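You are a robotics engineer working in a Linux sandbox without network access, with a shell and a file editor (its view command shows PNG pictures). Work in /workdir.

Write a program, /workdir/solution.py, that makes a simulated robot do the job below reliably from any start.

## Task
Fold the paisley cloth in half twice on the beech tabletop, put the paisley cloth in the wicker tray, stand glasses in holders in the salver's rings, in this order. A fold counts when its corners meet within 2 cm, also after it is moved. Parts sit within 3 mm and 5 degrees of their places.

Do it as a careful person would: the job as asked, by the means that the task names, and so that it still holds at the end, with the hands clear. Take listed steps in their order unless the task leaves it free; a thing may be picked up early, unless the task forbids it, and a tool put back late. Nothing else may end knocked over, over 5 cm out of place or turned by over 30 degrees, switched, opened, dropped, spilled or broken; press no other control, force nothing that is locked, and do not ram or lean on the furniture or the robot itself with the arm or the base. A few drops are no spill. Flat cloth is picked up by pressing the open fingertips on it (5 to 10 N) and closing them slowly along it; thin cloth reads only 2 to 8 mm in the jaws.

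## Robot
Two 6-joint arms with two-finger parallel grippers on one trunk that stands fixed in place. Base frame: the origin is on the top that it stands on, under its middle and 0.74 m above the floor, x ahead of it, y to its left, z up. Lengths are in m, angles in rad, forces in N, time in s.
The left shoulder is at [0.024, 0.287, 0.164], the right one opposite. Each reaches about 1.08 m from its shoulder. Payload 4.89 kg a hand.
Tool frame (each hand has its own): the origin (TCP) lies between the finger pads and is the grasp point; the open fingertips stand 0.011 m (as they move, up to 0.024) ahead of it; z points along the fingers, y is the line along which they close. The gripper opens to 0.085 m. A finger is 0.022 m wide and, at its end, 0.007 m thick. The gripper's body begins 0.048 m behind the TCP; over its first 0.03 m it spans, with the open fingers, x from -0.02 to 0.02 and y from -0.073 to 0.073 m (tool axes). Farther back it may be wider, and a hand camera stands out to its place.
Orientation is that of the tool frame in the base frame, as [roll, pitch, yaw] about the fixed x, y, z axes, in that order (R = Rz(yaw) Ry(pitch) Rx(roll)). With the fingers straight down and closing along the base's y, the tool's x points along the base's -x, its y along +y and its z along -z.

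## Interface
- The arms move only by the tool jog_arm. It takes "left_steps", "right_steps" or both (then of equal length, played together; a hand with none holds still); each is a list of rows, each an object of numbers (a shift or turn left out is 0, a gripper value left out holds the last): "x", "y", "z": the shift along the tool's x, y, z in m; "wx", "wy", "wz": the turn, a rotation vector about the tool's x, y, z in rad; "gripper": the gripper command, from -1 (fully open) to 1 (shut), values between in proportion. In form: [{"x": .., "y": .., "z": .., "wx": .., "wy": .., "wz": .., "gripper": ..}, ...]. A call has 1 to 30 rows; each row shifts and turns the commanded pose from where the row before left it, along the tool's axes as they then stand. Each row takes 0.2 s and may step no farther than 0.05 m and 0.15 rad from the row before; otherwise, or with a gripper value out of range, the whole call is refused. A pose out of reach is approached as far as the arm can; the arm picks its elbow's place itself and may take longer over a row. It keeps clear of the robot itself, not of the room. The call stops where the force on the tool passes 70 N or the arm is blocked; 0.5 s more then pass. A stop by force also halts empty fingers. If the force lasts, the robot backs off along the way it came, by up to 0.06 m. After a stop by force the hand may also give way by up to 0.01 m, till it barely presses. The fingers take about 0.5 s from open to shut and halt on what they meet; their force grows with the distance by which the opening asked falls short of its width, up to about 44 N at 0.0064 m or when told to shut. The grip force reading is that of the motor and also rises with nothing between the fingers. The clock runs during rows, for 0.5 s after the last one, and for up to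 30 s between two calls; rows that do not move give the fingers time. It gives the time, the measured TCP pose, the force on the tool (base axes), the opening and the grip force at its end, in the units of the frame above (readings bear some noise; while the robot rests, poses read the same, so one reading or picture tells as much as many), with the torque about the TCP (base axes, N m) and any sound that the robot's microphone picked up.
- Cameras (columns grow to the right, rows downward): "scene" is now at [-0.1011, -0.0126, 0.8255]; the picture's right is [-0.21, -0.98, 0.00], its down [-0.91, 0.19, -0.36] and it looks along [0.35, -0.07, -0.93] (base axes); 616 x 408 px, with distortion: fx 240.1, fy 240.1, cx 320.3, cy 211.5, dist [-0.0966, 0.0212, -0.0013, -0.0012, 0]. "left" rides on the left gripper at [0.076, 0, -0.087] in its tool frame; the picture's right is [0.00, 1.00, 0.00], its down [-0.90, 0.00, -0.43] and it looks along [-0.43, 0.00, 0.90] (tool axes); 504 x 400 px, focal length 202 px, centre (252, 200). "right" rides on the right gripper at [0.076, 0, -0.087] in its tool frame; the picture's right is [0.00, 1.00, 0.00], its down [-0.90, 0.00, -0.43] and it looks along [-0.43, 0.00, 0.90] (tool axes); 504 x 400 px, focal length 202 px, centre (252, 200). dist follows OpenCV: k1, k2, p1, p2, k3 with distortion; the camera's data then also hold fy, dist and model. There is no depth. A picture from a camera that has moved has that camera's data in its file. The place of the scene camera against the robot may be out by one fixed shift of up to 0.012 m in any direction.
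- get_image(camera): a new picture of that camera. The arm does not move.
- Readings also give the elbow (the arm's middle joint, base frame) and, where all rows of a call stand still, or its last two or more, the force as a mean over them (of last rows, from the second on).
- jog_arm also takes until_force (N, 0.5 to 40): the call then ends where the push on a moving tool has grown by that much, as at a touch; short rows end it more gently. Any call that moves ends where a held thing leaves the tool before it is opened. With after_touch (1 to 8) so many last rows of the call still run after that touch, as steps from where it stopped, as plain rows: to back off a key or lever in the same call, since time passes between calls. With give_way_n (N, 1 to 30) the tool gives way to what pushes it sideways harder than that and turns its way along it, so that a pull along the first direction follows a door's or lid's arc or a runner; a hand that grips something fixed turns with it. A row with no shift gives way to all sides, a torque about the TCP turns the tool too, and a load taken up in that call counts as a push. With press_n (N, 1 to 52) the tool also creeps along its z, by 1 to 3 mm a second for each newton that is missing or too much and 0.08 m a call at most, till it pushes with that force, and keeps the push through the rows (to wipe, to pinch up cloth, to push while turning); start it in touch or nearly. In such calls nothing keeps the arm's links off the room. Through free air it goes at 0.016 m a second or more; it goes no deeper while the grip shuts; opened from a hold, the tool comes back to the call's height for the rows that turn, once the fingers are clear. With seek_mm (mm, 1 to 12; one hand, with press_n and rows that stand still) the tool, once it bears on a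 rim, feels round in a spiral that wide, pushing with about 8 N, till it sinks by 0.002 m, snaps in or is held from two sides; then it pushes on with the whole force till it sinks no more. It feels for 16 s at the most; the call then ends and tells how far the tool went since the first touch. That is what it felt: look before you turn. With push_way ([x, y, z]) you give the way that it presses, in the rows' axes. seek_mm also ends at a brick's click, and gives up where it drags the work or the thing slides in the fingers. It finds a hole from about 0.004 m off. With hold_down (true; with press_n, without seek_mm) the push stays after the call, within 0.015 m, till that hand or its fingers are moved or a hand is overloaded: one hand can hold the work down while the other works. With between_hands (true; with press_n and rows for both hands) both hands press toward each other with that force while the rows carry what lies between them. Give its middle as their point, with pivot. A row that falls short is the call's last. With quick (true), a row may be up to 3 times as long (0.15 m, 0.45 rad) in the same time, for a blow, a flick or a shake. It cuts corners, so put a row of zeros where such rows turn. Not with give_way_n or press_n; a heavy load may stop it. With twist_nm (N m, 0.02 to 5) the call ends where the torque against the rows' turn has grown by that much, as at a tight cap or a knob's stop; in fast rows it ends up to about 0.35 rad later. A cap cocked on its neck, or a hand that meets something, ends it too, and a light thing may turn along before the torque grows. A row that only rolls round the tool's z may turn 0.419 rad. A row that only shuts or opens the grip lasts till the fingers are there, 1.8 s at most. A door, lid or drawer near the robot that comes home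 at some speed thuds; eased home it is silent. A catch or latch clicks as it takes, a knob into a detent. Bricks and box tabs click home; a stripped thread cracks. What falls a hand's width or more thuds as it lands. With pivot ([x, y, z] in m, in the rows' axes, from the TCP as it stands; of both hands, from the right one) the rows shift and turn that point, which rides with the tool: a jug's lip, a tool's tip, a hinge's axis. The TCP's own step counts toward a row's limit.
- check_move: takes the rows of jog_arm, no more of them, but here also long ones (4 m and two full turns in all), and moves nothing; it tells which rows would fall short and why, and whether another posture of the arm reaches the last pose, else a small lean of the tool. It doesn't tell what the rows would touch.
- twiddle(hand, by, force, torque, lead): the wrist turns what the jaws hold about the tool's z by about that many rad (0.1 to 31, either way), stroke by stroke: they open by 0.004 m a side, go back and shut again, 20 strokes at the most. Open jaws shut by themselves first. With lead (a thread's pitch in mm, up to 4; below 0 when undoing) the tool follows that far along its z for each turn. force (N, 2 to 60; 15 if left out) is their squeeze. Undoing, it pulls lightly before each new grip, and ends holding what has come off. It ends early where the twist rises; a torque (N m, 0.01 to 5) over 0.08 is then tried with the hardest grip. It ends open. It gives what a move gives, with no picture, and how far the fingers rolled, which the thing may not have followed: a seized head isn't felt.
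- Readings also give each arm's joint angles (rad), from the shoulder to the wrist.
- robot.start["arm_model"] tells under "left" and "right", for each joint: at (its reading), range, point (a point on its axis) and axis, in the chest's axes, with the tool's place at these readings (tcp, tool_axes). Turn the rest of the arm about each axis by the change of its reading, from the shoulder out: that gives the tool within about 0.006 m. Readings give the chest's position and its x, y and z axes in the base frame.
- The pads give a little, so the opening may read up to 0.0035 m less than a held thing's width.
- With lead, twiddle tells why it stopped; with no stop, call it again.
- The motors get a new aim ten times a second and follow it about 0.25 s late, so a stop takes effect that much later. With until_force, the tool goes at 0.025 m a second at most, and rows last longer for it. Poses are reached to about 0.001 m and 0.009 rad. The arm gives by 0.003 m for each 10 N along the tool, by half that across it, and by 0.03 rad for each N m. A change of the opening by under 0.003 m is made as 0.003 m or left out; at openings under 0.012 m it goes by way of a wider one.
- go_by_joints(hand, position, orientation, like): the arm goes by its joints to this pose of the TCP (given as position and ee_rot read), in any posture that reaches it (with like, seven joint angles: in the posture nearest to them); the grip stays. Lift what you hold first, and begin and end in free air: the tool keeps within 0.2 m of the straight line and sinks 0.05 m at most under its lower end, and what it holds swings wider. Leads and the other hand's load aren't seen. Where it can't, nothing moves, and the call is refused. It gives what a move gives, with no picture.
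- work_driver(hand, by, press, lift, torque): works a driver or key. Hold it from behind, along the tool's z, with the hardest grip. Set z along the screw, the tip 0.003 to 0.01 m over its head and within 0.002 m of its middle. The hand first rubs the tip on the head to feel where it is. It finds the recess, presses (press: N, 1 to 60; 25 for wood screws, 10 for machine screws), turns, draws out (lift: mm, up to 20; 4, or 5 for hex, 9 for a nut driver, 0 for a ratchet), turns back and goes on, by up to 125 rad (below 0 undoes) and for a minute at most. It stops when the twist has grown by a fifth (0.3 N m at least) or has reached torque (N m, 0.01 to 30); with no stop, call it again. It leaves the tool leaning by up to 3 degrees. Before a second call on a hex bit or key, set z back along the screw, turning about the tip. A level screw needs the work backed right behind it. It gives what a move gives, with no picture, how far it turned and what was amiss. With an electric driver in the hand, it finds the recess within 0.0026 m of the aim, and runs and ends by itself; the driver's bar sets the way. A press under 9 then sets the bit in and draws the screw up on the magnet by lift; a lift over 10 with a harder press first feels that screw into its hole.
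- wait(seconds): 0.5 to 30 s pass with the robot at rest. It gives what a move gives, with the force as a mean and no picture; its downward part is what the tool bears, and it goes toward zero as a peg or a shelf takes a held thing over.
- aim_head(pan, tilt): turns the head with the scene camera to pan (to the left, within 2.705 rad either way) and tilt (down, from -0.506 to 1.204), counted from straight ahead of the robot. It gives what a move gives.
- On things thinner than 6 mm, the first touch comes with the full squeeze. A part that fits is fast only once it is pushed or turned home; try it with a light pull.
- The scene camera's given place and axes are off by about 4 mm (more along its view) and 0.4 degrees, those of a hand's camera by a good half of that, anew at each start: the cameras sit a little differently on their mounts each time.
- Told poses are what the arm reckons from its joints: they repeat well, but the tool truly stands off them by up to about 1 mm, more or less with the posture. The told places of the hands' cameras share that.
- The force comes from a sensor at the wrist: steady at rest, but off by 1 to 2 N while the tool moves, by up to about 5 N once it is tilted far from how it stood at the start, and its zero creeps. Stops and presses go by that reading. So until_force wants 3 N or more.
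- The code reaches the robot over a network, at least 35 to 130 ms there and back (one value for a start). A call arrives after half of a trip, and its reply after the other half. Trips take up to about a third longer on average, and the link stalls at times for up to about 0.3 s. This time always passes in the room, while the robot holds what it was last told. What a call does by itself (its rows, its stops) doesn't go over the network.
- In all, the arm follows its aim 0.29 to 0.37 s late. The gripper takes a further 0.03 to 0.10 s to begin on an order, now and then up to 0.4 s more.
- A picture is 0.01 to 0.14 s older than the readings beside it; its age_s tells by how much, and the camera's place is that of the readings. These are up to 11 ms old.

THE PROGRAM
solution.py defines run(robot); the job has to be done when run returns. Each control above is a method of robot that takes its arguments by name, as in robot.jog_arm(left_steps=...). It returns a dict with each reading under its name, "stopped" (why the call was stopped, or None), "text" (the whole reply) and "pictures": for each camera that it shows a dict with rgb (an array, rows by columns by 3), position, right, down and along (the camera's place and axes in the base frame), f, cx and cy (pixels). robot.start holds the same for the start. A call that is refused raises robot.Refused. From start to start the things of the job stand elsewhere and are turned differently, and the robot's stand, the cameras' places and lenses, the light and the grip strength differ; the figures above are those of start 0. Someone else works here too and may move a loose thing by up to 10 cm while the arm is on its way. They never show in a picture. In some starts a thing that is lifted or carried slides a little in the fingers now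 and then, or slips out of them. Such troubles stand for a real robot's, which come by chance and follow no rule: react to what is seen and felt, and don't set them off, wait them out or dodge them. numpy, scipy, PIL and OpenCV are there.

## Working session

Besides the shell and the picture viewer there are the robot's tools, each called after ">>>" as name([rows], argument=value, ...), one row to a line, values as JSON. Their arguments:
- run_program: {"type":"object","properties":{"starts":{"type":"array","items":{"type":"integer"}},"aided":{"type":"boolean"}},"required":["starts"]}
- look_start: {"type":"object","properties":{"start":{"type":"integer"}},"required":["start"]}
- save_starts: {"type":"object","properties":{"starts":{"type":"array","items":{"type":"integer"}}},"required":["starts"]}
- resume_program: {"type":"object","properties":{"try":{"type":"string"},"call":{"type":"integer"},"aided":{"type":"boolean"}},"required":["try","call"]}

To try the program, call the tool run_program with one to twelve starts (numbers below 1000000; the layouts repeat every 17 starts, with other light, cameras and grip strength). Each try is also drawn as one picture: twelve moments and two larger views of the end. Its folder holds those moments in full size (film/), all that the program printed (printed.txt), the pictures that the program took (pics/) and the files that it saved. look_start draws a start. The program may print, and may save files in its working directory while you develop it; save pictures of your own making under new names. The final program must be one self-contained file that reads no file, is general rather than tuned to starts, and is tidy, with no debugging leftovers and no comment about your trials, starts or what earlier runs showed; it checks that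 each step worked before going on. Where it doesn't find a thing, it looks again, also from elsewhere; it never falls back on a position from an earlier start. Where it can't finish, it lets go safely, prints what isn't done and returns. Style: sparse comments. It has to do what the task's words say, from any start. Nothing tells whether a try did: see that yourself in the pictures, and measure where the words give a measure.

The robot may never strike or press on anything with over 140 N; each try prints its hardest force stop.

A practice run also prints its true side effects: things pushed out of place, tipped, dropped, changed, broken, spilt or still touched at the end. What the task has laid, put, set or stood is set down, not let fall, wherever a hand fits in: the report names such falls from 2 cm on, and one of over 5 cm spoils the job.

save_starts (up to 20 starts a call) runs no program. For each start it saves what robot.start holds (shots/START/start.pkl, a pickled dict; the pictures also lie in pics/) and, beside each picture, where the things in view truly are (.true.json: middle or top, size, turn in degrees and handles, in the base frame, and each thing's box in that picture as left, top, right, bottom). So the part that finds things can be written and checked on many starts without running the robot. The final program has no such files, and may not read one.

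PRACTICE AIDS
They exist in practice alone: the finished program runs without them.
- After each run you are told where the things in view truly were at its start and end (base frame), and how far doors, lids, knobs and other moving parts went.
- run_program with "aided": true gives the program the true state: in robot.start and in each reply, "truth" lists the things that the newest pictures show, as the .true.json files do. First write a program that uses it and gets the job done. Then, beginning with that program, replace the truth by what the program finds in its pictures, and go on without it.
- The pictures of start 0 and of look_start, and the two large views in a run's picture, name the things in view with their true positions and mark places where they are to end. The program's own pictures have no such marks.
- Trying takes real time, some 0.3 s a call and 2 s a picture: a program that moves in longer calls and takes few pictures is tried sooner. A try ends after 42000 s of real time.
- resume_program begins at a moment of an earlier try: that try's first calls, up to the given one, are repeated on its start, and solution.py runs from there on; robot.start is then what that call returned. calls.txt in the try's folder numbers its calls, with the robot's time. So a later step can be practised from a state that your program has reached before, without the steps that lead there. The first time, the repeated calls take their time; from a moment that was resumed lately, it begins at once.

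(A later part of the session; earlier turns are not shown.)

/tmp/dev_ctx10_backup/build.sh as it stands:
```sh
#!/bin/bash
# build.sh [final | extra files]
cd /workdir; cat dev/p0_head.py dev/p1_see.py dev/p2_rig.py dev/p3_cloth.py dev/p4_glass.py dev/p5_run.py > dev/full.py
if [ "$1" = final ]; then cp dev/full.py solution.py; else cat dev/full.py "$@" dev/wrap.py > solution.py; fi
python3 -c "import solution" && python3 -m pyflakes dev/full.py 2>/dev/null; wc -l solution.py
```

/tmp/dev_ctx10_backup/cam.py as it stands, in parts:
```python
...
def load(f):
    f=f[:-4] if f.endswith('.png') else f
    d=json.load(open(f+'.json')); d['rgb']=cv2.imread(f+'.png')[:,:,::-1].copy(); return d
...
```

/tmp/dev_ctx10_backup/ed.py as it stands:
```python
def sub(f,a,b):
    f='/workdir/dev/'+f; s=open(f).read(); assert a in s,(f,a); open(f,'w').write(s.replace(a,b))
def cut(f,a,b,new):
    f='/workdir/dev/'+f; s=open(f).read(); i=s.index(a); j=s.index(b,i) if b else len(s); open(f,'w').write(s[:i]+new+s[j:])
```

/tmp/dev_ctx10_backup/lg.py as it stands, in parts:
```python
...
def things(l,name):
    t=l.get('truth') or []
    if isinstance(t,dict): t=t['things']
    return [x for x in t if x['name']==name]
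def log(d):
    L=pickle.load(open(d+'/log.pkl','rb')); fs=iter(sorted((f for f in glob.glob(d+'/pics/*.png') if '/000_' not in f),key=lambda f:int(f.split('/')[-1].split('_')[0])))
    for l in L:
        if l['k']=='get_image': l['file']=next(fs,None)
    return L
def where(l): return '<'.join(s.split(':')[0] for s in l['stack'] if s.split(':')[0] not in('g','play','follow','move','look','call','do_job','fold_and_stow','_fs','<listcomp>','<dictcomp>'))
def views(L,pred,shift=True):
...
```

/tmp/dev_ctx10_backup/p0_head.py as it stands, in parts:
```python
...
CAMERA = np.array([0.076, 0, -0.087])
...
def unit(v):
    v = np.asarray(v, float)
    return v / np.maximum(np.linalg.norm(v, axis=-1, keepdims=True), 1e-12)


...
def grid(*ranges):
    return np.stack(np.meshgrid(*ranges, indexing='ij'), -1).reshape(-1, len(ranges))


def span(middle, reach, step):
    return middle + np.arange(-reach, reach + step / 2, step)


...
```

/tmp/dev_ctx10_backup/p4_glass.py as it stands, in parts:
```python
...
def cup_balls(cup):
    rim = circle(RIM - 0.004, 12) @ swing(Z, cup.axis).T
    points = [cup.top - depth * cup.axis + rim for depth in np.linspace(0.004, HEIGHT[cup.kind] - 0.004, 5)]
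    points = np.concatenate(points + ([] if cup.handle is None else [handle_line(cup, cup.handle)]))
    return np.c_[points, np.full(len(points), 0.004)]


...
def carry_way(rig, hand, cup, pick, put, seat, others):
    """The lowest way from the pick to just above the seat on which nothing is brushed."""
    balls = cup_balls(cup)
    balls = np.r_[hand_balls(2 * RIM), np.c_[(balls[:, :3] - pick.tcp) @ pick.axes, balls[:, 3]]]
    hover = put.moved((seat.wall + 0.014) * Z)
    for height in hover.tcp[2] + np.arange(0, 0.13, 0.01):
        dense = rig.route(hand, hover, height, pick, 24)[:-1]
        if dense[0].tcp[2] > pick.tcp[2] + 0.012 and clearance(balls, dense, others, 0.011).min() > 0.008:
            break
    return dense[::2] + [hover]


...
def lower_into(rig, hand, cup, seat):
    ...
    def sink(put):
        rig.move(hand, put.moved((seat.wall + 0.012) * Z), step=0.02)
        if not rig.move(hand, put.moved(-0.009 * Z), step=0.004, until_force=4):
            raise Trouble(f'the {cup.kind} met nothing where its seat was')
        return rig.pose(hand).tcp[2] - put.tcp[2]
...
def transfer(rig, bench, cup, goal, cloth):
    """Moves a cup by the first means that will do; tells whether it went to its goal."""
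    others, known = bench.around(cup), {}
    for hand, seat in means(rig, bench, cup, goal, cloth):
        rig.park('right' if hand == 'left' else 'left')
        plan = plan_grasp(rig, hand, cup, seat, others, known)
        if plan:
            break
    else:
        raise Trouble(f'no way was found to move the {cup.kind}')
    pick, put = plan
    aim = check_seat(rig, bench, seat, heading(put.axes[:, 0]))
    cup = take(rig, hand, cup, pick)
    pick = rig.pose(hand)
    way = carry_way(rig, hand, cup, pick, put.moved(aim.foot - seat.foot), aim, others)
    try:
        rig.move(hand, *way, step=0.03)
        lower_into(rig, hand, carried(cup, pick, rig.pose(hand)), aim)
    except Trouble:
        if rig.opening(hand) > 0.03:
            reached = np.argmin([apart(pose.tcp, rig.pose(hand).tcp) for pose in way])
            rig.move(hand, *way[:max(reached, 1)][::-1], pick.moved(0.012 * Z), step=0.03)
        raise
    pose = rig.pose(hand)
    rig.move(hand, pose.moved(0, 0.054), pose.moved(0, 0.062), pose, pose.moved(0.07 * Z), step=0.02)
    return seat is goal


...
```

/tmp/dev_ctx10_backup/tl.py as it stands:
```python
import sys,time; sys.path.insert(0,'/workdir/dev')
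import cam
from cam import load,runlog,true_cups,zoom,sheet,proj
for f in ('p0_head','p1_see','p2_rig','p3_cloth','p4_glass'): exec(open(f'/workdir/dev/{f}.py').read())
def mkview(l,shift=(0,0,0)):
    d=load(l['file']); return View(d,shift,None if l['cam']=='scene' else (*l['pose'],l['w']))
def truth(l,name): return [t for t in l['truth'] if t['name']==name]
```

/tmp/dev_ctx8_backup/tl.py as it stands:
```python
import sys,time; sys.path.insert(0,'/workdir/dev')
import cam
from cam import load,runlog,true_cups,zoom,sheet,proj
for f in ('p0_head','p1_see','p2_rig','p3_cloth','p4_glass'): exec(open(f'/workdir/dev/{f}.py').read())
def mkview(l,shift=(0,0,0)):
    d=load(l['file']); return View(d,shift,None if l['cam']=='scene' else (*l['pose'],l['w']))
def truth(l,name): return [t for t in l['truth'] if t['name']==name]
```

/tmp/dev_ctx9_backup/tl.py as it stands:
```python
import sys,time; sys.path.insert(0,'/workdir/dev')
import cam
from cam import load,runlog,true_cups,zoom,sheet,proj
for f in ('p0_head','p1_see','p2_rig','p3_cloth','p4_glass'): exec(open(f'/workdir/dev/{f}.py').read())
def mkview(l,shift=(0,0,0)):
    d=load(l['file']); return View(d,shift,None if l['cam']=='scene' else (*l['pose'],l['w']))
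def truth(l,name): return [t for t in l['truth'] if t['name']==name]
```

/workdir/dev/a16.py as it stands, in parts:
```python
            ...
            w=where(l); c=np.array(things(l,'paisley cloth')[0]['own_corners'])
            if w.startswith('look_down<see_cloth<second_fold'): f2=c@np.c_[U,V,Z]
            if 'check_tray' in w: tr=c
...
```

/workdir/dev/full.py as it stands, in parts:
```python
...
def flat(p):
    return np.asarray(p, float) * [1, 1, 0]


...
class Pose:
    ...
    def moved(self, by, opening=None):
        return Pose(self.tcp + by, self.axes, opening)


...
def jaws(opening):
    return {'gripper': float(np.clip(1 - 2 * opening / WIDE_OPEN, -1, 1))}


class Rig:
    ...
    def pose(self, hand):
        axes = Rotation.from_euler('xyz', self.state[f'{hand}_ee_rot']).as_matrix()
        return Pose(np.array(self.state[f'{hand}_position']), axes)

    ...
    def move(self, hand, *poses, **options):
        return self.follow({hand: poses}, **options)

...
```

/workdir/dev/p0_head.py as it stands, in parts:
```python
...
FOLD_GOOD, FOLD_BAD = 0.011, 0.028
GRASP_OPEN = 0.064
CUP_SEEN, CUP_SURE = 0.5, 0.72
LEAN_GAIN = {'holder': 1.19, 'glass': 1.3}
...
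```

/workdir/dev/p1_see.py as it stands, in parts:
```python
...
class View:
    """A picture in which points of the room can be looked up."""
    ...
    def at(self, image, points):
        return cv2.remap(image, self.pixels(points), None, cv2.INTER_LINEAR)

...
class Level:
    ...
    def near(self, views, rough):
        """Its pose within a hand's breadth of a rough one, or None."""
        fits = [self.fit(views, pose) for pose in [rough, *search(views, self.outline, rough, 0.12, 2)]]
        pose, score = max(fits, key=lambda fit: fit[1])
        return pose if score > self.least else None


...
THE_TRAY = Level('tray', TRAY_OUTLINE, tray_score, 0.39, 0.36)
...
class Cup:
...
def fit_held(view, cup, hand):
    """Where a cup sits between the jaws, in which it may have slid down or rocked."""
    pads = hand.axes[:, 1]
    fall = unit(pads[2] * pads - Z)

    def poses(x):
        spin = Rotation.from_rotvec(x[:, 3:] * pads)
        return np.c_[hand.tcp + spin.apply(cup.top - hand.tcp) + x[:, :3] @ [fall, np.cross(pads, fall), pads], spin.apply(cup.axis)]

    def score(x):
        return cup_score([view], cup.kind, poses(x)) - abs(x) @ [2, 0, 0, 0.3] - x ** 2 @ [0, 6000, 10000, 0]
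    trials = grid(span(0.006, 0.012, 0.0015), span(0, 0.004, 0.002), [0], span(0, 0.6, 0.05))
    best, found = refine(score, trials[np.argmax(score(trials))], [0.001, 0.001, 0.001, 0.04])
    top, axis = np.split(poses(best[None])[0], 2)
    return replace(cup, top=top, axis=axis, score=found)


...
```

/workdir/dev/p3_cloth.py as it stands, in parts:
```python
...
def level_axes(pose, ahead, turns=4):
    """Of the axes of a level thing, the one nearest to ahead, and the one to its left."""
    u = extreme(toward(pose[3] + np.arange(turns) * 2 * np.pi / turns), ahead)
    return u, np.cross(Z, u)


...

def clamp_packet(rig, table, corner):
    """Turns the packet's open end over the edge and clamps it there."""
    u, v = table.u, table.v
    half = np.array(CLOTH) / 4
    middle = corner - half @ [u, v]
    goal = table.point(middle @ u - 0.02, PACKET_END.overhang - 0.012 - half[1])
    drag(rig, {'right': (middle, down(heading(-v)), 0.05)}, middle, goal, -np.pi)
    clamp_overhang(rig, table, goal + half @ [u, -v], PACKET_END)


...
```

```bash
cd /workdir/dev; python3 - <<'E'
from ed import *
sub('p0_head.py','GRASP_OPEN = 0.064\n','GRASP_OPEN, SLIDE = 0.064, 0.02\n')
sub('p1_see.py','trials = grid(span(0.006, 0.012, 0.0015),','trials = grid(span(0.012, 0.018, 0.0015),')
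sub('p4_glass.py','''    """The lowest way from the pick to just above the seat on which nothing is brushed."""
    balls = cup_balls(cup)
''','''    """The lowest way from the pick to above the seat on which nothing is brushed, even if the cup slides in the jaws."""
    balls = np.r_[cup_balls(cup), cup_balls(replace(cup, top=cup.top - SLIDE * cup.axis))]
''')
sub('p4_glass.py','hover = put.moved((seat.wall + 0.014) * Z)','hover = put.moved((seat.wall + SLIDE + 0.01) * Z)')
sub('p4_glass.py','rig.move(hand, put.moved((seat.wall + 0.012) * Z), step=0.02)','rig.move(hand, put.moved((pose.tcp[2] - put.tcp[2]) * Z), step=0.02)')
sub('p4_glass.py','[::-1], pick.moved(0.012 * Z), step=0.03)','[::-1], step=0.03)')
E
cd ..; dev/build.sh final; cat > dev/t76.py <<'E'
from lg import *
from tl import *
d='runs/027_start5011/pics/'
for n,tcp in(('321',None),('368',None),('396',None),('421',None)):
    p=load(d+n+'_left.png')
    r,dn,al=(np.array(p[k]) for k in('right','down','along'))
    A=np.column_stack([unit(-0.9*dn-0.43*al),r,unit(-0.43*dn+0.9*al)]); tcp=np.array(p['position'])-A@CAMERA
    cup=Cup('glass',tcp+0.0125*Z+0.008*A[:,2],Z,1,[])
    s=fit_held(View(p),cup,Pose(tcp,A)); print(n,tcp,1000*(s.foot-cup.foot),s.tilt,s.score)
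# regression on logged held views
from multiprocessing import Pool
def one(d):
    try: L=log(d)
    except Exception: return []
    out=[]; st={}; last=None
    for l in L:
        if l.get('k')=='jog_arm': st.update(l)
        if l.get('k')=='get_image': last=l
        if l.get('k')=='ret' and l['name']=='fit_held' and last['kw']['camera']=='left':
            o=l['out']; A=Rotation.from_euler('xyz',st['left_ee_rot']).as_matrix(); tcp=np.array(st['left_position'])
            cup=Cup(o['kind'],tcp+0.0125*Z+0.008*A[:,2],Z,1,[])
            s=fit_held(View(load(last['file']),last['shift']['left'],None,last['balance']['left']),cup,Pose(tcp,A))
            out.append((d,last['n'],o['kind'],round(1000*np.linalg.norm(s.top-o['top']),1),round(s.score,2),round(o['score'],2)))
    return out
R=sum(Pool(8).map(one,sorted(glob.glob('runs/02[46]_start*'))),[])
print(len(R),[r for r in R if r[3]>1.5])
E
cd dev; time python3 t76.py
```

```text
1674 solution.py
321 [ 0.2324 -0.2914  0.1339] [ -0.9524   0.7312 -25.2697] 0.17033745130066097 0.9726611190377272
368 [ 0.237  -0.3191  0.1325] [-0.78    0.2611 -0.4028] 0.3138443719599118 0.9186220754556123
396 [ 0.2827 -0.2578  0.135 ] [-0.9952 -0.0832  0.8461] 0.4839966865405602 1.0965314509650954
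421 [ 0.326  -0.1972  0.1328] [-0.9844  0.1297  0.1112] 0.7484662962599385 1.1102723871554574
151 [('runs/024_start206', 244, 'holder', np.float64(1.8), 0.74, 0.75), ('runs/024_start208', 254, 'holder', np.float64(6.6), 0.37, 0.71), ('runs/024_start208', 354, 'glass', np.float64(2.9), 0.74, 0.76), ('runs/024_start212', 125, 'glass', np.float64(3.3), 0.86, 1.1), ('runs/024_start216', 70, 'glass', np.float64(9.4), 0.34, 0.95), ('runs/024_start218', 266, 'glass', np.float64(2.4), 0.97, 0.98), ('runs/026_start306', 208, 'holder', np.float64(4.9), 0.68, 0.47), ('runs/026_start317', 75, 'glass', np.float64(16.6), 0.45, 1.09), ('runs/026_start318', 88, 'glass', np.float64(6.6), 0.63, 1.08)]
real	0m21.840s
user	0m38.973s
sys	0m2.790s
```

```bash
cd /workdir; cat dev/t53.py; ls runs/027_start5001/film; cat dev/a14.py | head -40
```

```text
from lg import *
from tl import *
import cv2
tiles=[]
for d in sorted(sum((glob.glob(f'runs/{r}') for r in sys.argv[1:]),[])):
    L=log(d)
    ls=[l for l in L if l['k']=='get_image' and 'check_tray' in where(l)]
    if not ls: continue
    tray=[l for l in L if l.get('name')=='lay_in_tray'][0]['out']; a,b=level_axes(tray,U)
    view=views(L,lambda l:l is ls[-1])[0]
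    p,q=np.meshgrid(np.arange(145,-145,-.8)*.001,np.arange(125,-125,-.8)*.001)
    im=np.uint8(np.clip(view.at(view.rgb,tray[:3]+p[...,None]*b+q[...,None]*a+0.009*Z),0,255)).copy()
    for t in things(ls[-1],'paisley cloth'):
        for c in np.array(t['own_corners']): cv2.circle(im,(int((145-1000*(c-tray[:3])@b)/.8),int((125-1000*(c-tray[:3])@a)/.8)),2,(0,255,0),-1)
    cv2.putText(im,d[5:],(3,15),0,.5,(255,255,0)); tiles.append(im)
tiles+=[0*tiles[0]]*(-len(tiles)%4)
cv2.imwrite('/tmp/m.png',np.vstack([np.hstack(tiles[k:k+4]) for k in range(0,len(tiles),4)])[...,::-1])
00_0s.png
01_22s.png
02_43s.png
03_68s.png
04_92s.png
05_141s.png
06_181s.png
07_236s.png
08_295s.png
09_374s.png
10_469s.png
11_581s.png
from lg import *
from tl import *
for d in sorted(glob.glob(f'runs/{sys.argv[1]}*')):
    L=log(d); tray=[l['out'] for l in L if l['k']=='ret' and l['name']=='lay_in_tray']
    if not tray: continue
    tray=tray[0]; a,b=level_axes(tray,U); R=np.c_[a,b,Z]; print(d[5:], 'tray', tray[:2].round(3), 'yaw %.0f'%np.degrees(wrap(heading(a)-heading(U))))
    prev=None
    for l in L:
        if 'n' in l and things(l,'paisley cloth') and ('lay_in_tray' in where(l) or 'check_tray' in where(l)):
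            c=np.array(things(l,'paisley cloth')[0]['own_corners'])
            if prev is not None and abs(c-prev).max()<.002: continue
            prev=c
            ax=Rotation.from_euler('xyz',l['right_ee_rot']).as_matrix(); tip=np.array(l['right_position'])+fingertip(0)*ax[:,2]
            near=apart(tip,tray[:3])<.2
            if near or 'check' in where(l): print('   ',where(l)[:30].ljust(30),'tip',((tip-tray[:3])@R*1000).round().astype(int),' | '.join('%d,%d,%d'%tuple(x) for x in (c-(tip if near else tray[:3]))@R*1000), 'w%.1f'%(l['right_grip_width']*1000))
```

```bash
cd /workdir; cat > dev/t77.py <<'E'
from lg import *
from tl import *
import cv2
tiles=[]
for d in sorted(sum((glob.glob(f'runs/{r}') for r in sys.argv[1:]),[])):
    fs=sorted(glob.glob(d+'/pics/*.png'),key=lambda f:int(f.split('/')[-1].split('_')[0]))
    rights=[k for k,f in enumerate(fs) if 'right' in f]
    best=None
    for k in rights:
        if k+1<len(fs) and 'left' in fs[k+1]:
            p=load(fs[k+1])
            if p['position'][0]>0.4 and 0.2<p['position'][2]<0.3 and p['position'][1]>0.05: best=fs[k+1]
    if not best: continue
    view=View(load(best)); 
    mid=flat(view.origin)+0.06*U+0.03*V
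    tray=THE_TRAY.near([view],np.r_[mid,np.pi/4])
    if tray is None: tray=np.r_[mid,np.pi/4]
    a,b=level_axes(tray,U)
    p,q=np.meshgrid(np.arange(150,-150,-.8)*.001,np.arange(125,-125,-.8)*.001)
    im=np.uint8(np.clip(view.at(view.rgb,tray[:3]+p[...,None]*b+q[...,None]*a+0.009*Z),0,255)).copy()
    cv2.line(im,(5,300),(30,300),(0,255,0),2)
    cv2.putText(im,d[5:],(3,15),0,.5,(255,255,0)); tiles.append(im)
tiles+=[0*tiles[0]]*(-len(tiles)%4)
cv2.imwrite('/tmp/m.png',np.vstack([np.hstack(tiles[k:k+4]) for k in range(0,len(tiles),4)])[...,::-1])
E
cd dev; python3 t77.py '027*'
```

```text
(no output)
```

View /tmp/m.png

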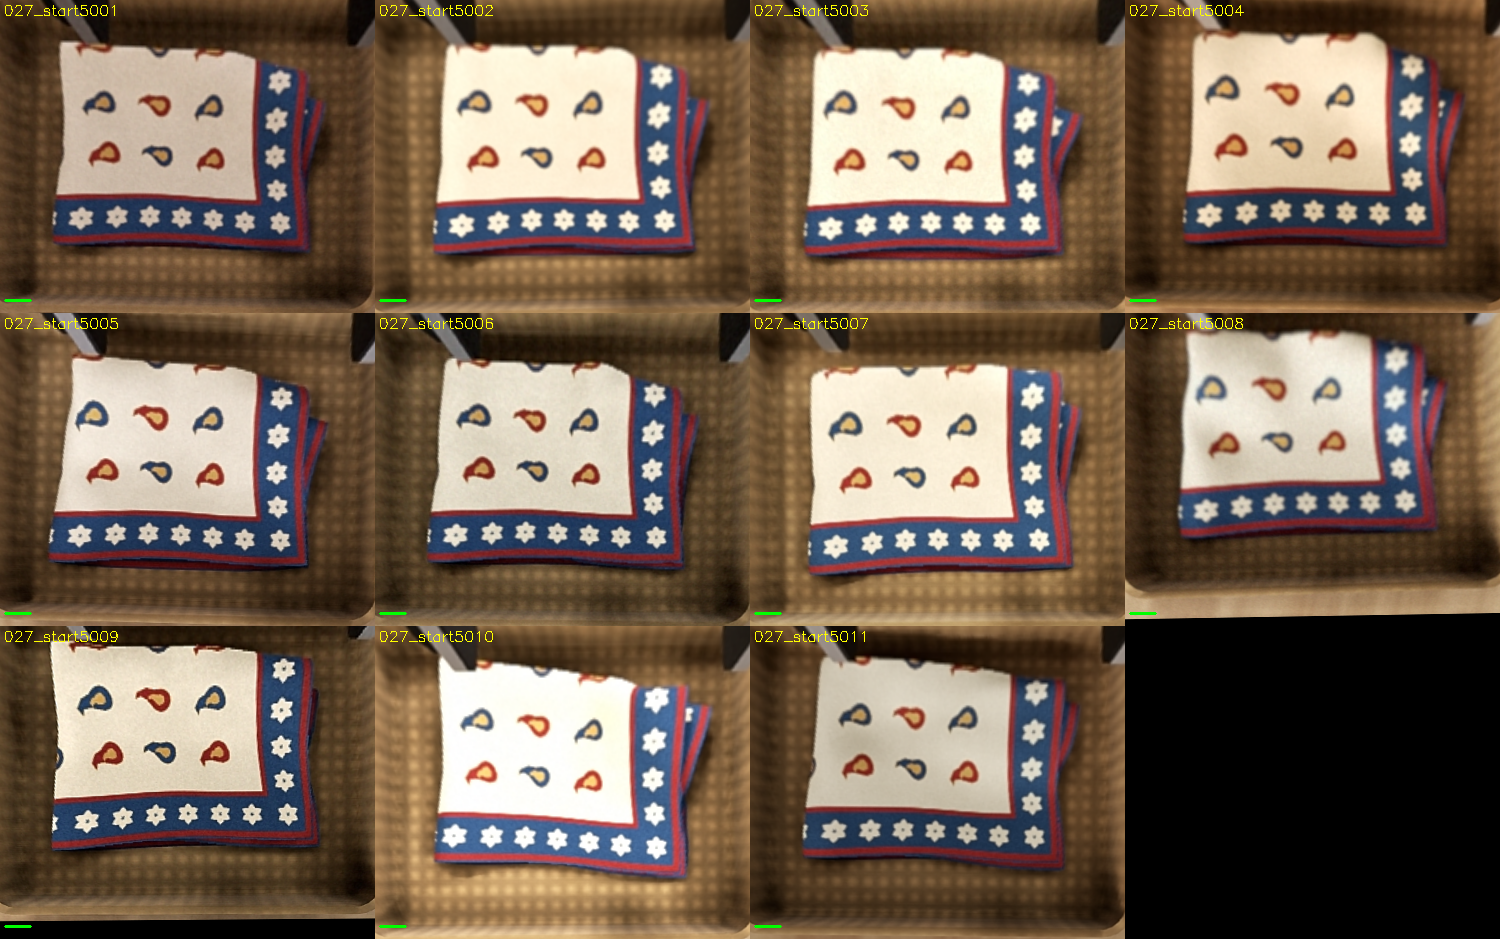

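```bash
cd /workdir; cat > dev/t78.py <<'E'
from lg import *
from tl import *
import cv2
rows=[]
for d in sorted(sum((glob.glob(f'runs/{r}') for r in sys.argv[1:]),[]))[:5]:
    L=log(d); G=[l for l in L if l['k']=='get_image']
    picks=[[l for l in G if 'see_cloth<second_fold' in where(l)][-1],[l for l in G if 'clamp_packet' in where(l)][0],[l for l in G if 'clamp_packet' in where(l)][-1],[l for l in G if 'check_tray' in where(l)][-1]]
    tiles=[]
    for k,l in enumerate(picks):
        view=views(L,lambda m:m is l)[0]
        c=np.array(things(l,'paisley cloth')[0]['own_corners']); m=flat(c.mean(0)); s=-1 if k==0 else 1
        a,b=s*U,s*V
        mid=m+0.075*a+0.09*b
        p,q=np.meshgrid(np.arange(140,-140,-.8)*.001,np.arange(110,-110,-.8)*.001)
        im=np.uint8(np.clip(view.at(view.rgb,mid+p[...,None]*b+q[...,None]*a+(0.009 if k==3 else .004)*Z),0,255)).copy()
        cv2.line(im,(5,265),(30,265),(0,255,0),2); cv2.putText(im,d[5:]+' %d'%k,(3,15),0,.5,(255,255,0)); tiles.append(im)
    rows.append(np.hstack(tiles))
cv2.imwrite('/tmp/m.png',np.vstack(rows)[...,::-1])
E
cd dev; python3 t78.py '026*'
```

```text
(no output)
```

View /tmp/m.png

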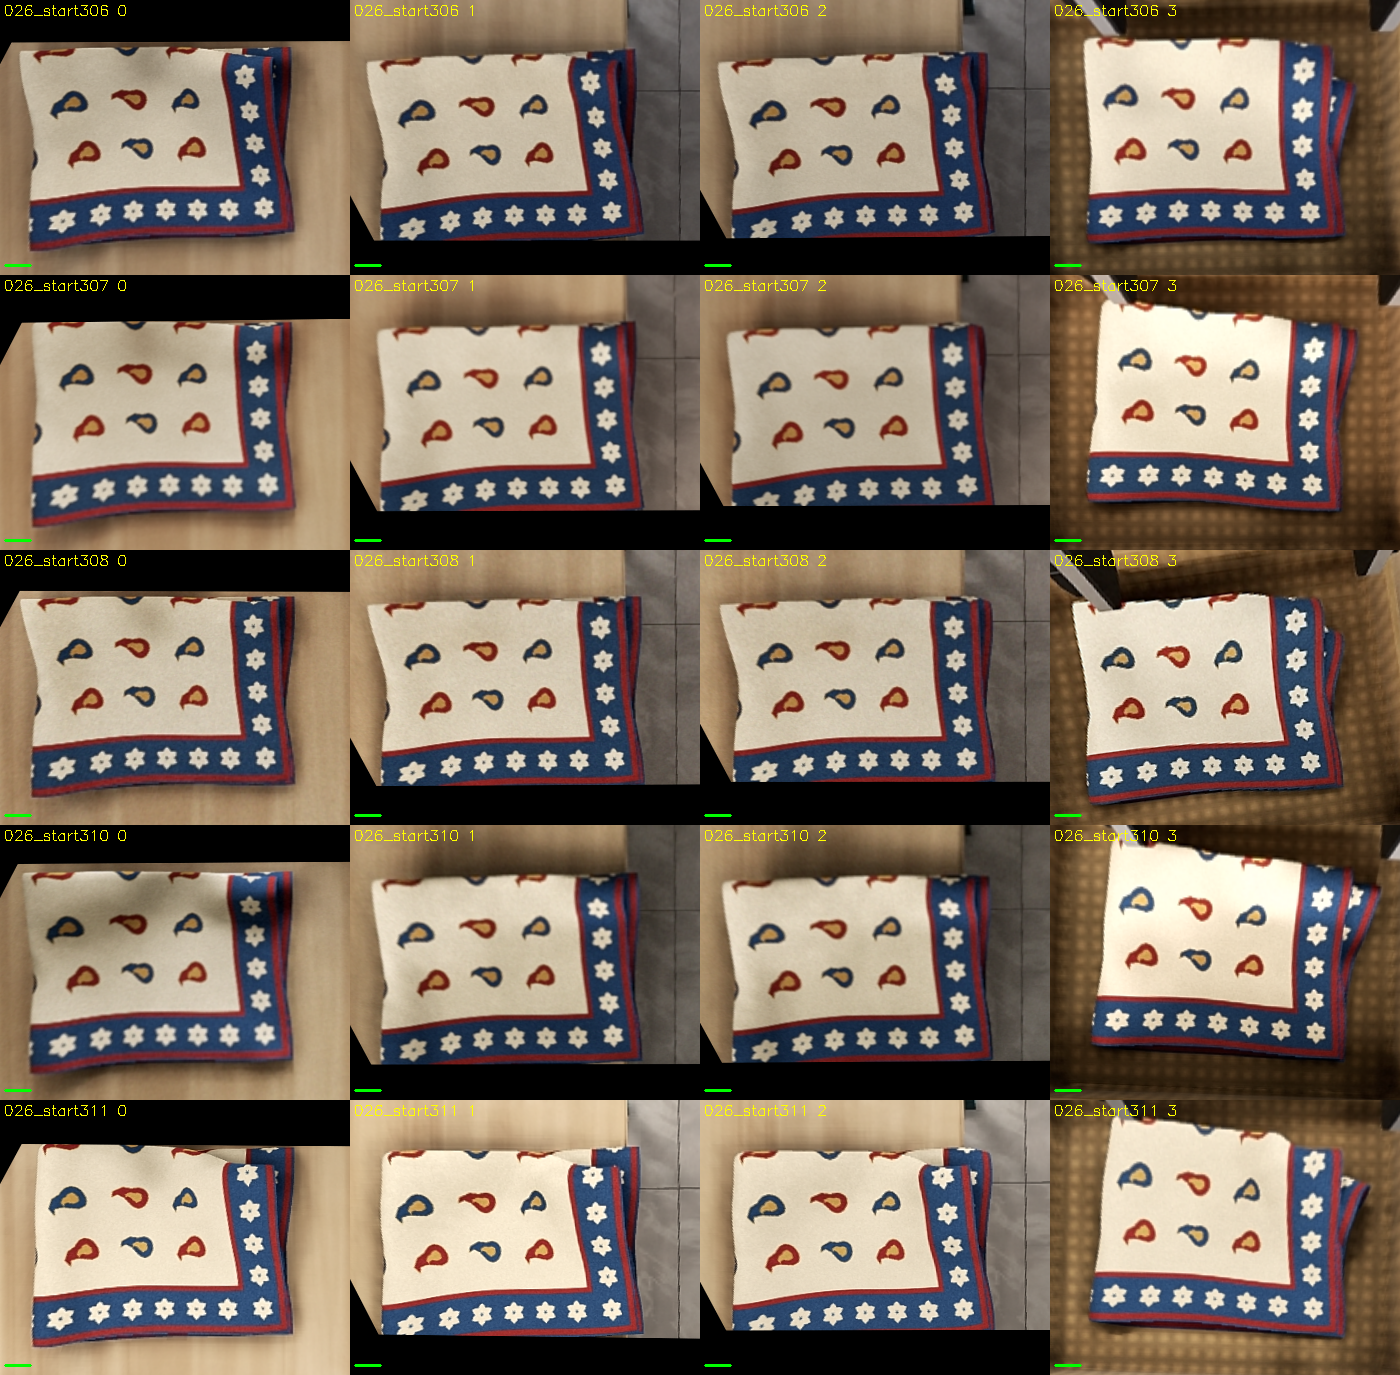

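```bash
cd /workdir; for r in 016 017 018 019 020 021 022 023 024 025 026 027; do d=$(ls -d runs/${r}_* | head -1); echo "== $r $(ls -d runs/${r}_* | wc -l)"; grep -A2 -h "^LAY_DOWN\|^STRIP_END\|^PACKET" $d/solution.py | grep -v "^$\|^--\|^FOLD\|^GRASP\|^CUP" | cut -c1-220; ls $d/*.py | tr '\n' ' '; echo; done; ls dev/x*.py; wc -l dev/x*.py
```

```text
== 016 12
runs/016_start1/solution.py 
== 017 1
runs/017_start14/solution.py 
== 018 1
runs/018_start14/solution.py 
== 019 12
LAY_DOWN = [(0.12, 0.245, 50), (0.12, 0.2, 50), (0.05, 0.135, 45), (-0.02, 0.07, 36), (-0.07, 0.02, 28)]
runs/019_start1/solution.py 
== 020 12
LAY_DOWN = [(0.12, 0.245, 50), (0.12, 0.2, 50), (0.05, 0.135, 45), (-0.02, 0.07, 36), (-0.07, 0.02, 28)]
runs/020_start1/solution.py 
== 021 12
LAY_DOWN = [(0.085, 0.245, 50), (0.085, 0.19, 50), (0.04, 0.14, 45), (-0.02, 0.075, 36), (-0.07, 0.02, 28)]
runs/021_start102/solution.py 
== 022 12
LAY_DOWN = [(0, 0.085, 0.245, 50), (0, 0.085, 0.19, 50), (0, 0.04, 0.14, 45), (0, -0.02, 0.075, 36), (0, -0.07, 0.02, 28)]
WITHDRAW = [(0, -0.09, 0.026, 28), (-0.01, -0.105, 0.07, 28), (-0.07, -0.105, 0.16, 28)]
runs/022_start102/solution.py 
== 023 12
LAY_DOWN = [(0, 0.085, 0.245, 50), (0, 0.085, 0.19, 50), (0, 0.04, 0.14, 45), (0, -0.02, 0.075, 36), (0, -0.07, 0.02, 28)]
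WITHDRAW = [(0, -0.09, 0.026, 28), (-0.01, -0.105, 0.07, 28), (-0.07, -0.105, 0.16, 28)]
runs/023_start102/solution.py 
== 024 12
LAY_DOWN = [(0.019, 0.085, 0.245, 50), (0.019, 0.085, 0.19, 50), (0.019, 0.04, 0.14, 45), (0.014, -0.02, 0.085, 38),
            (-0.006, -0.055, 0.048, 32), (-0.021, -0.07, 0.02, 28)]
WITHDRAW = [(-0.021, -0.09, 0.026, 28), (-0.03, -0.105, 0.07, 28), (-0.09, -0.105, 0.16, 28)]
STRIP_END, PACKET_END = Bite(0.022, 0.047, 0), Bite(0.026, 0.091, np.radians(15))
runs/024_start206/solution.py 
== 025 12
LAY_DOWN = [(0.019, 0.085, 0.245, 50), (0.019, 0.085, 0.19, 50), (0.019, 0.04, 0.14, 45), (0.014, -0.02, 0.085, 38),
            (-0.006, -0.055, 0.048, 32), (-0.021, -0.07, 0.02, 28)]
WITHDRAW = [(-0.021, -0.09, 0.026, 28), (-0.03, -0.105, 0.07, 28), (-0.09, -0.105, 0.16, 28)]
STRIP_END, PACKET_END = Bite(0.022, 0.047, 0), Bite(0.026, 0.091, np.radians(15))
runs/025_start102/solution.py 
== 026 12
LAY_DOWN = [(0.085, 0.245, 50, 30), (0.085, 0.19, 50, 30), (0.05, 0.14, 45, 30), (-0.003, 0.085, 38, 30),
            (-0.043, 0.048, 32, 25), (-0.07, 0.02, 28, 15)]
WITHDRAW = [(-0.09, 0.026, 28, 15), (-0.105, 0.07, 28, 18), (-0.1, 0.16, 28, 30)]
STRIP_END, PACKET_END = Bite(0.022, 0.047, 0), Bite(0.026, 0.094, np.radians(15))
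runs/026_start306/solution.py 
== 027 12
LAY_DOWN = [(0.085, 0.245, 50, 30), (0.085, 0.19, 50, 30), (0.05, 0.14, 45, 30), (-0.003, 0.085, 38, 30),
            (-0.043, 0.048, 32, 25), (-0.07, 0.02, 28, 15)]
WITHDRAW = [(-0.09, 0.026, 28, 15), (-0.105, 0.07, 28, 18), (-0.1, 0.16, 28, 30)]
STRIP_END, PACKET_END = Bite(0.022, 0.047, 0), Bite(0.026, 0.094, np.radians(15))
runs/027_start5000/solution.py 
dev/x1.py
dev/x2.py
dev/x3.py
dev/x4.py
dev/x5.py
dev/x6.py
dev/x7.py
dev/x8.py
   28 dev/x1.py
   26 dev/x2.py
   29 dev/x3.py
   37 dev/x4.py
   50 dev/x5.py
   61 dev/x6.py
   66 dev/x7.py
   15 dev/x8.py
  312 total
```

```bash
cd /workdir/dev; python3 t53.py '023*' '025*'; python3 -c "
from PIL import Image; i=Image.open('/tmp/m.png'); print(i.size); i.resize((i.width*4//5,i.height*4//5),3).save('/tmp/m.png')"
```

```text
(1452, 939)
```

View /tmp/m.png

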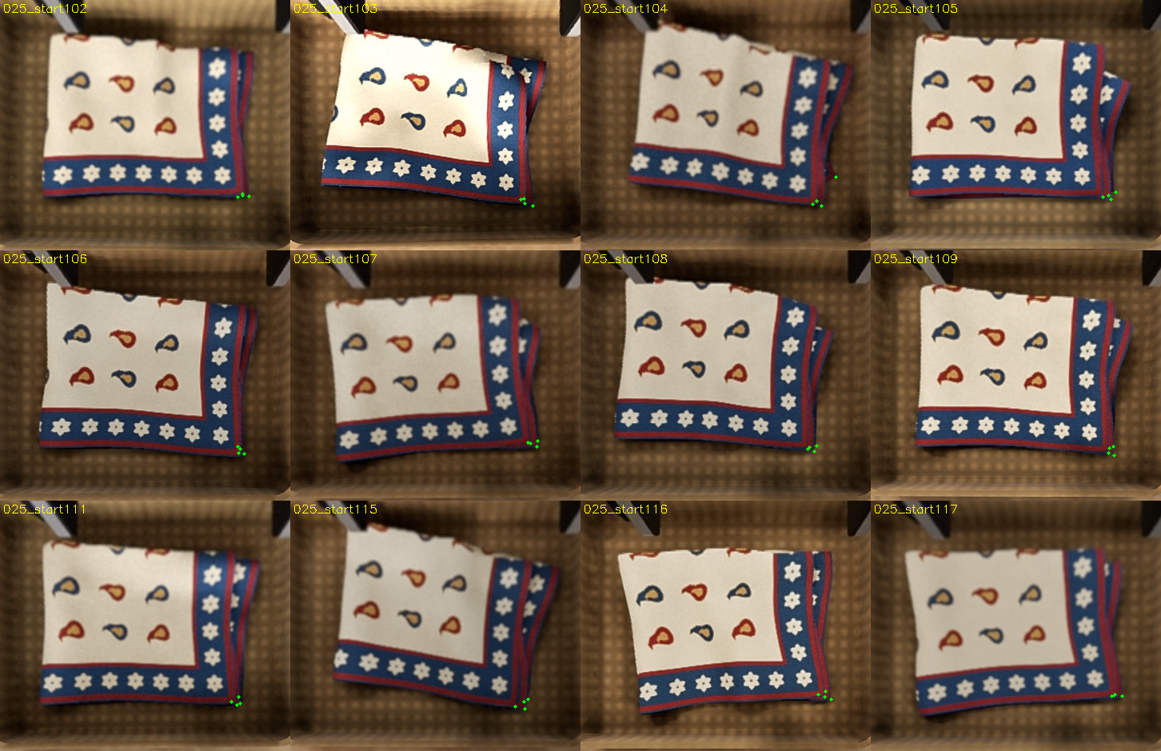

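```bash
cd /workdir/dev; cat x7.py; echo ------; cat x6.py | head -70; cat a16.py; cat a10.py
```

```text
CENTRES = {102:(.388,.091),103:(.345,.059),104:(.317,.037),105:(.398,.133),106:(.328,.078),107:(.353,.098),108:(.325,.076),109:(.331,.088),
           115:(.398,.139),116:(.411,.138)}
def mk(asides, aheads, heights, tilts, slants=(0,) * 7): return list(zip(asides, aheads, heights, tilts, slants))
H = (.245, .19, .14, .11, .085, .048, .02)
SW = (.019, .019, .019, .017, .014, -.006, -.021)
ST = (-.016,) * 7
B0 = (.085, .085, .04, .007, -.02, -.055, -.07)
B1 = (.085, .085, .05, .022, -.003, -.043, -.07)
VARS = [mk(SW, B0, H, (50, 50, 45, 41, 38, 32, 28)),
        mk(SW, B1, H, (0, 0, 0, 0, 0, 10, 28)),
        mk(ST, B1, H, (0, 0, 0, 0, 0, 10, 28)),
        mk(SW, B1, H, (62, 62, 62, 62, 60, 42, 28)),
        mk(ST, B1, H, (62, 62, 62, 62, 60, 42, 28)),
        mk(ST, B1, H, (50, 50, 45, 41, 38, 32, 28), (15, 15, 15, 15, 15, 10, 0))]
def tray_way2(rig, tray, along, points):
    a, b = level_axes(tray, along)
    way = []
    for aside, ahead, height, tilt, more in points:
        tip = tray[:3] + (aside - .091 + PACKET_END.inset) * a * 1 - 2 * (PACKET_END.inset - .091) * a + ahead * b + height * Z
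        out = unit(flat(tip) - rig.base['right'])
        for lean in np.arange(0, 0.6, 0.08):
            pose = by_tip(tip, turn(np.cross(out, Z), lean) @ clamp_axes(a, np.radians(tilt), PACKET_END.slant + np.radians(more)))
            if rig.reaches({'right': way + [pose.moved(0.012 * out)]}):
                break
        way.append(pose); LEANS.append(round(float(lean), 2))
    return way
LEANS = []
def lay_in_tray(rig, table, tray):
    u, v, tip = table.u, table.v, rig.pose('right').tip
    view, tray = watch_tray(rig, table, tray)
    raised, hanging = (by_tip(tip + rise * Z + inward * v, clamp_axes(u, np.radians(tilt), PACKET_END.slant))
                       for rise, inward, tilt in ((0.06, 0, 58), (0.24, 0.08, 50)))
    rig.move('right', raised, hanging, step=0.03)
    first = tray_way(rig, tray, u, LAY_DOWN[:1])[0]
    rig.move('right', first, first, step=0.03)
    print('stayed', tray_stayed(view, rig.look('left'), tray), end=' ')
    N = len(VARS)
    for j in range(N):
        k = (IDX + j) % N; path = VARS[k]; end = path[-1]
        out = [(end[0] + p[0] + .021, *p[1:], 0) for p in WITHDRAW]
        LEANS.clear()
        way = tray_way2(rig, tray, u, path + (out if j == N - 1 else []))
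        for i, pose in enumerate(way[:len(path)]):
            rig.move('right', pose, step=0.02)
            LOG.append(dict(k='stage', v=k, j=j, i=i, tray=tray, inset=PACKET_END.inset, lean=LEANS[i]))
        rig.look('right'); rig.look('left'); LOG.append(dict(k='trial', v=k, j=j, tray=tray, inset=PACKET_END.inset))
        if j < N - 1: rig.move('right', *way[::-1][1:], step=0.03)
    rig.move('right', rig.pose('right').moved(0, 0.022), *way[len(path):], step=0.02)
    rig.park('right')
    rig.look('left'); LOG.append(dict(k='trial', v=k, j=6, tray=tray, inset=PACKET_END.inset))
    return tray
def do_job(rig, steps):
    global IDX
    rig.park('left', 'right')
    cloth = locate(rig, 'left', THE_CLOTH)
    T = rig.robot.get_image(camera='left')['truth']; T = T['things'] if isinstance(T, dict) else T
    c = [t for t in T if t['name'] == 'paisley cloth'][0]['centre']
    d = [np.hypot(c[0] - x, c[1] - y) for x, y in CENTRES.values()]
    IDX = int(np.argmin(d)) if min(d) < .0015 else 10 + int(c[0] > .385)
    if IDX >= 6: PACKET_END.inset = .098
    print(IDX, end=' ')
    rig.calibrate('left', cloth[:3])
    tray = locate(rig, 'left', THE_TRAY, avoid=[cloth])
    rig.park('left')
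    fold_and_stow(rig, cloth, tray)
------

CENTRES = {102:(.388,.091),103:(.345,.059),104:(.317,.037),105:(.398,.133),106:(.328,.078),107:(.353,.098),108:(.325,.076),109:(.331,.088),
           115:(.398,.139),116:(.411,.138)}
def side0(path): return [(0, *p) for p in path]
W = [side0(p) for p in (
 [(.10,.24,30),(.10,.195,30),(.065,.17,30),(.02,.13,30),(-.03,.08,30),(-.08,.02,28)],
 [(.16,.24,30),(.16,.19,30),(.10,.185,30),(.06,.16,30),(.02,.125,30),(-.03,.078,30),(-.08,.02,28)],
 [(.115,.245,0),(.115,.2,0),(.075,.172,10),(.025,.13,20),(-.03,.08,28),(-.08,.02,28)],
 [(.09,.24,50),(.09,.185,50),(.045,.145,45),(-.02,.08,36),(-.08,.02,28)],
 [(.10,.24,30),(.10,.17,30),(.04,.10,30),(-.02,.05,30),(-.06,.02,28),(-.085,.02,28)])]
A0 = [(p[0] - .016, *p[1:]) for p in LAY_DOWN]
A1 = [(p[0] - .016, *p[1:]) for p in [(.03,.085,.245,50),(.03,.085,.19,50),(.03,.04,.14,45),(.025,-.02,.085,38),(.01,-.055,.048,32),(0,-.07,.02,28)]]
_clamp_packet = clamp_packet
def clamp_packet(rig, table, corner):
    if not OPEN: return _clamp_packet(rig, table, corner)
    u, v = table.u, table.v
    half = np.array(CLOTH) / 4
    middle = corner - half @ [u, v]
    goal = table.point(middle @ u - 0.02, 0.012 - half[1])
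    drag(rig, {'right': (middle, down(heading(-v)), 0.05)}, middle, goal, -np.pi)
    clamp_overhang(rig, table, goal + half @ [u, -v], Bite(.025, .15 - .059, .002, CREASE.slant))
def lay_in_tray(rig, table, tray):
    u, v, tip = table.u, table.v, rig.pose('right').tip
    view, tray = watch_tray(rig, table, tray)
    hanging = by_tip(tip + 0.24 * Z + 0.1 * v, clamp_axes(u, np.radians(50 if OPEN else 30), CREASE.slant))
    rig.move('right', by_tip(tip + 0.06 * Z, clamp_axes(u, np.radians(55), CREASE.slant)), hanging, step=0.03)
    a, b = level_axes(tray, u)
    VARS = [A0, A1] if OPEN else W; N = len(VARS)
    first = tray_way(rig, tray, u, VARS[IDX % N][:1])[0]
    rig.move('right', first, first, step=0.03)
    print('stayed', tray_stayed(view, rig.look('left'), tray), end=' ')
    try: rig.look_down('left', tray[:3] + .25 * a + (-.04 if OPEN else .07) * b, .26, heading(a))
    except Trouble as t: print(t)
    for j in range(N):
        k = (IDX + j) % N; path = VARS[k]; end = path[-1]
        out = [(end[0] + p[0], p[1] - (0 if OPEN else .007), p[2], end[3]) for p in WITHDRAW]
        way = tray_way(rig, tray, u, path + (out if j == N - 1 else []))
        rig.move('right', way[0], way[0], step=0.03)
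        rig.move('right', *way[1:len(path)], step=0.02)
        rig.look('left'); LOG.append(dict(k='trial', v=k, j=j, tray=tray, inset=OPEN or CREASE.inset))
        if j < N - 1: rig.move('right', *way[::-1][1:], step=0.03)
    rig.move('right', rig.pose('right').moved(0, 0.022), *way[len(path):], step=0.02)
    rig.park('right')
    rig.look('left'); LOG.append(dict(k='trial', v=k, j=6, tray=tray, inset=OPEN or CREASE.inset))
    see_cloth(rig, 'left', tray[:3], heading(-a))
def do_job(rig, steps):
    global IDX, OPEN, FOLD_LEAD
    rig.park('left', 'right')
    cloth = locate(rig, 'left', THE_CLOTH)
    T = rig.robot.get_image(camera='left')['truth']; T = T['things'] if isinstance(T, dict) else T
    c = [t for t in T if t['name'] == 'paisley cloth'][0]['centre']
    d = [np.hypot(c[0] - x, c[1] - y) for x, y in CENTRES.values()]
    IDX = int(np.argmin(d)) if min(d) < .0015 else 10 + int(c[0] > .385)
    OPEN = IDX in (3, 6, 8, 9)
    if OPEN: FOLD_LEAD = np.array([.002, .005])
    if IDX in (2, 5, 10): CREASE.inset = .065
    print(IDX, end=' ')
    rig.calibrate('left', cloth[:3])
    tray = locate(rig, 'left', THE_TRAY, avoid=[cloth])
    rig.park('left')
    fold_and_stow(rig, cloth, tray)
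from lg import *
from tl import *
F2=[];TR=[]
for d in sorted(sum((glob.glob(f'runs/{r}_start*') for r in sys.argv[1:]),[])):
    L=log(d); f2=tr=None
    for l in L:
        if 'n' in l and things(l,'paisley cloth'):
            w=where(l); c=np.array(things(l,'paisley cloth')[0]['own_corners'])
            if w.startswith('look_down<see_cloth<second_fold'): f2=c@np.c_[U,V,Z]
            if 'check_tray' in w: tr=c
    a,b=level_axes([l['out'] for l in L if l.get('name')=='lay_in_tray'][0],U); tr=tr@np.c_[-a,-b,Z]
    F2.append(f2)
    if np.linalg.norm(tr[2]-tr[3])<.02: TR.append(tr)
F2=np.array(F2)*1000;TR=np.array(TR)*1000
for nm,C in (('fold2',F2),('tray',TR)): print(nm,'mean rel c2',(C-C[:,2:3]).mean(0).round(1).tolist(),'sd',(C-C.mean(1,keepdims=True)).std(0).round(1).tolist())
def worst(C): return np.linalg.norm(C[:,:,None]-C[:,None],axis=-1).max((1,2))
for s in (0,2,4):
  for lead in (0,1,2,3,4):
    D=np.array([[0,lead-s,0],[0,lead,0],[0,0,0],[0,s,0]]); a,b=worst(F2+D),worst(TR+D)
    print('shift',s,'lead',lead,'fold2 mean %.1f max %.1f'%(a.mean(),a.max()),'tray mean %.1f top'%b.mean(),np.sort(b)[-3:].round(1))
from lg import *
# mean corner offsets by stage; everything in the final packet's frame where noted
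R={}
for d in sorted(sum((glob.glob(f'runs/{r}_start*') for r in sys.argv[1:]),[])):
    L=log(d); S={}
    for l in L:
        if 'n' in l and things(l,'paisley cloth'):
            w=where(l); c=np.array(things(l,'paisley cloth')[0]['own_corners'])
            if 'see_cloth<first_fold' in w or 'look_down<first_fold' in w: S['1 fold1']=c
            if w.startswith(('look_down<second_fold','look_down<see_cloth<second_fold')): S['2 fold2']=c
            if 'clamp<clamp_overhang<stow' in w or 'clamp<clamp_overhang<clamp_packet' in w: S['3 clamped']=c
            if 'stow' in w or 'lay_in_tray' in w or 'check_tray' in w: S['4 laid']=c; tr=things(l,'wicker tray') or S.get('tr'); S['tr']=tr
    tr=S.pop('tr',None)
    for k,c in S.items():
        D=np.array([c[0]-c[1],c[3]-c[2],c[1]-c[2]])
        if k[0]=='4' and tr:
            y=np.radians((tr[0]['yaw']-45+45)%90-45); Rz=np.array([[np.cos(y),-np.sin(y),0],[np.sin(y),np.cos(y),0],[0,0,1]]); D=D@Rz
        x=uv(D)
        if k[0]=='1': x[2]=0
        R.setdefault(k,[]).append((d[5:],x,max(np.linalg.norm(a-b) for a in c for b in c) if k[0]!='1' else 0))
for k in sorted(R):
    X=np.array([x for _,x,_ in R[k]]); print(k,len(X))
    for j,nm in enumerate(('c0-c1','c3-c2','c1-c2')):
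        if k[0]!='1' or j<2: print('   ',nm,'mean',X[:,j].mean(0).round(1),'sd',X[:,j].std(0).round(1),' '.join('%d,%d'%tuple(x[:2]) for x in X[:,j]))
    if k[0]!='1': print('    worst pair',[round(1000*m) for *_,m in R[k]])
print([d for d,*_ in R['1 fold1']])
```

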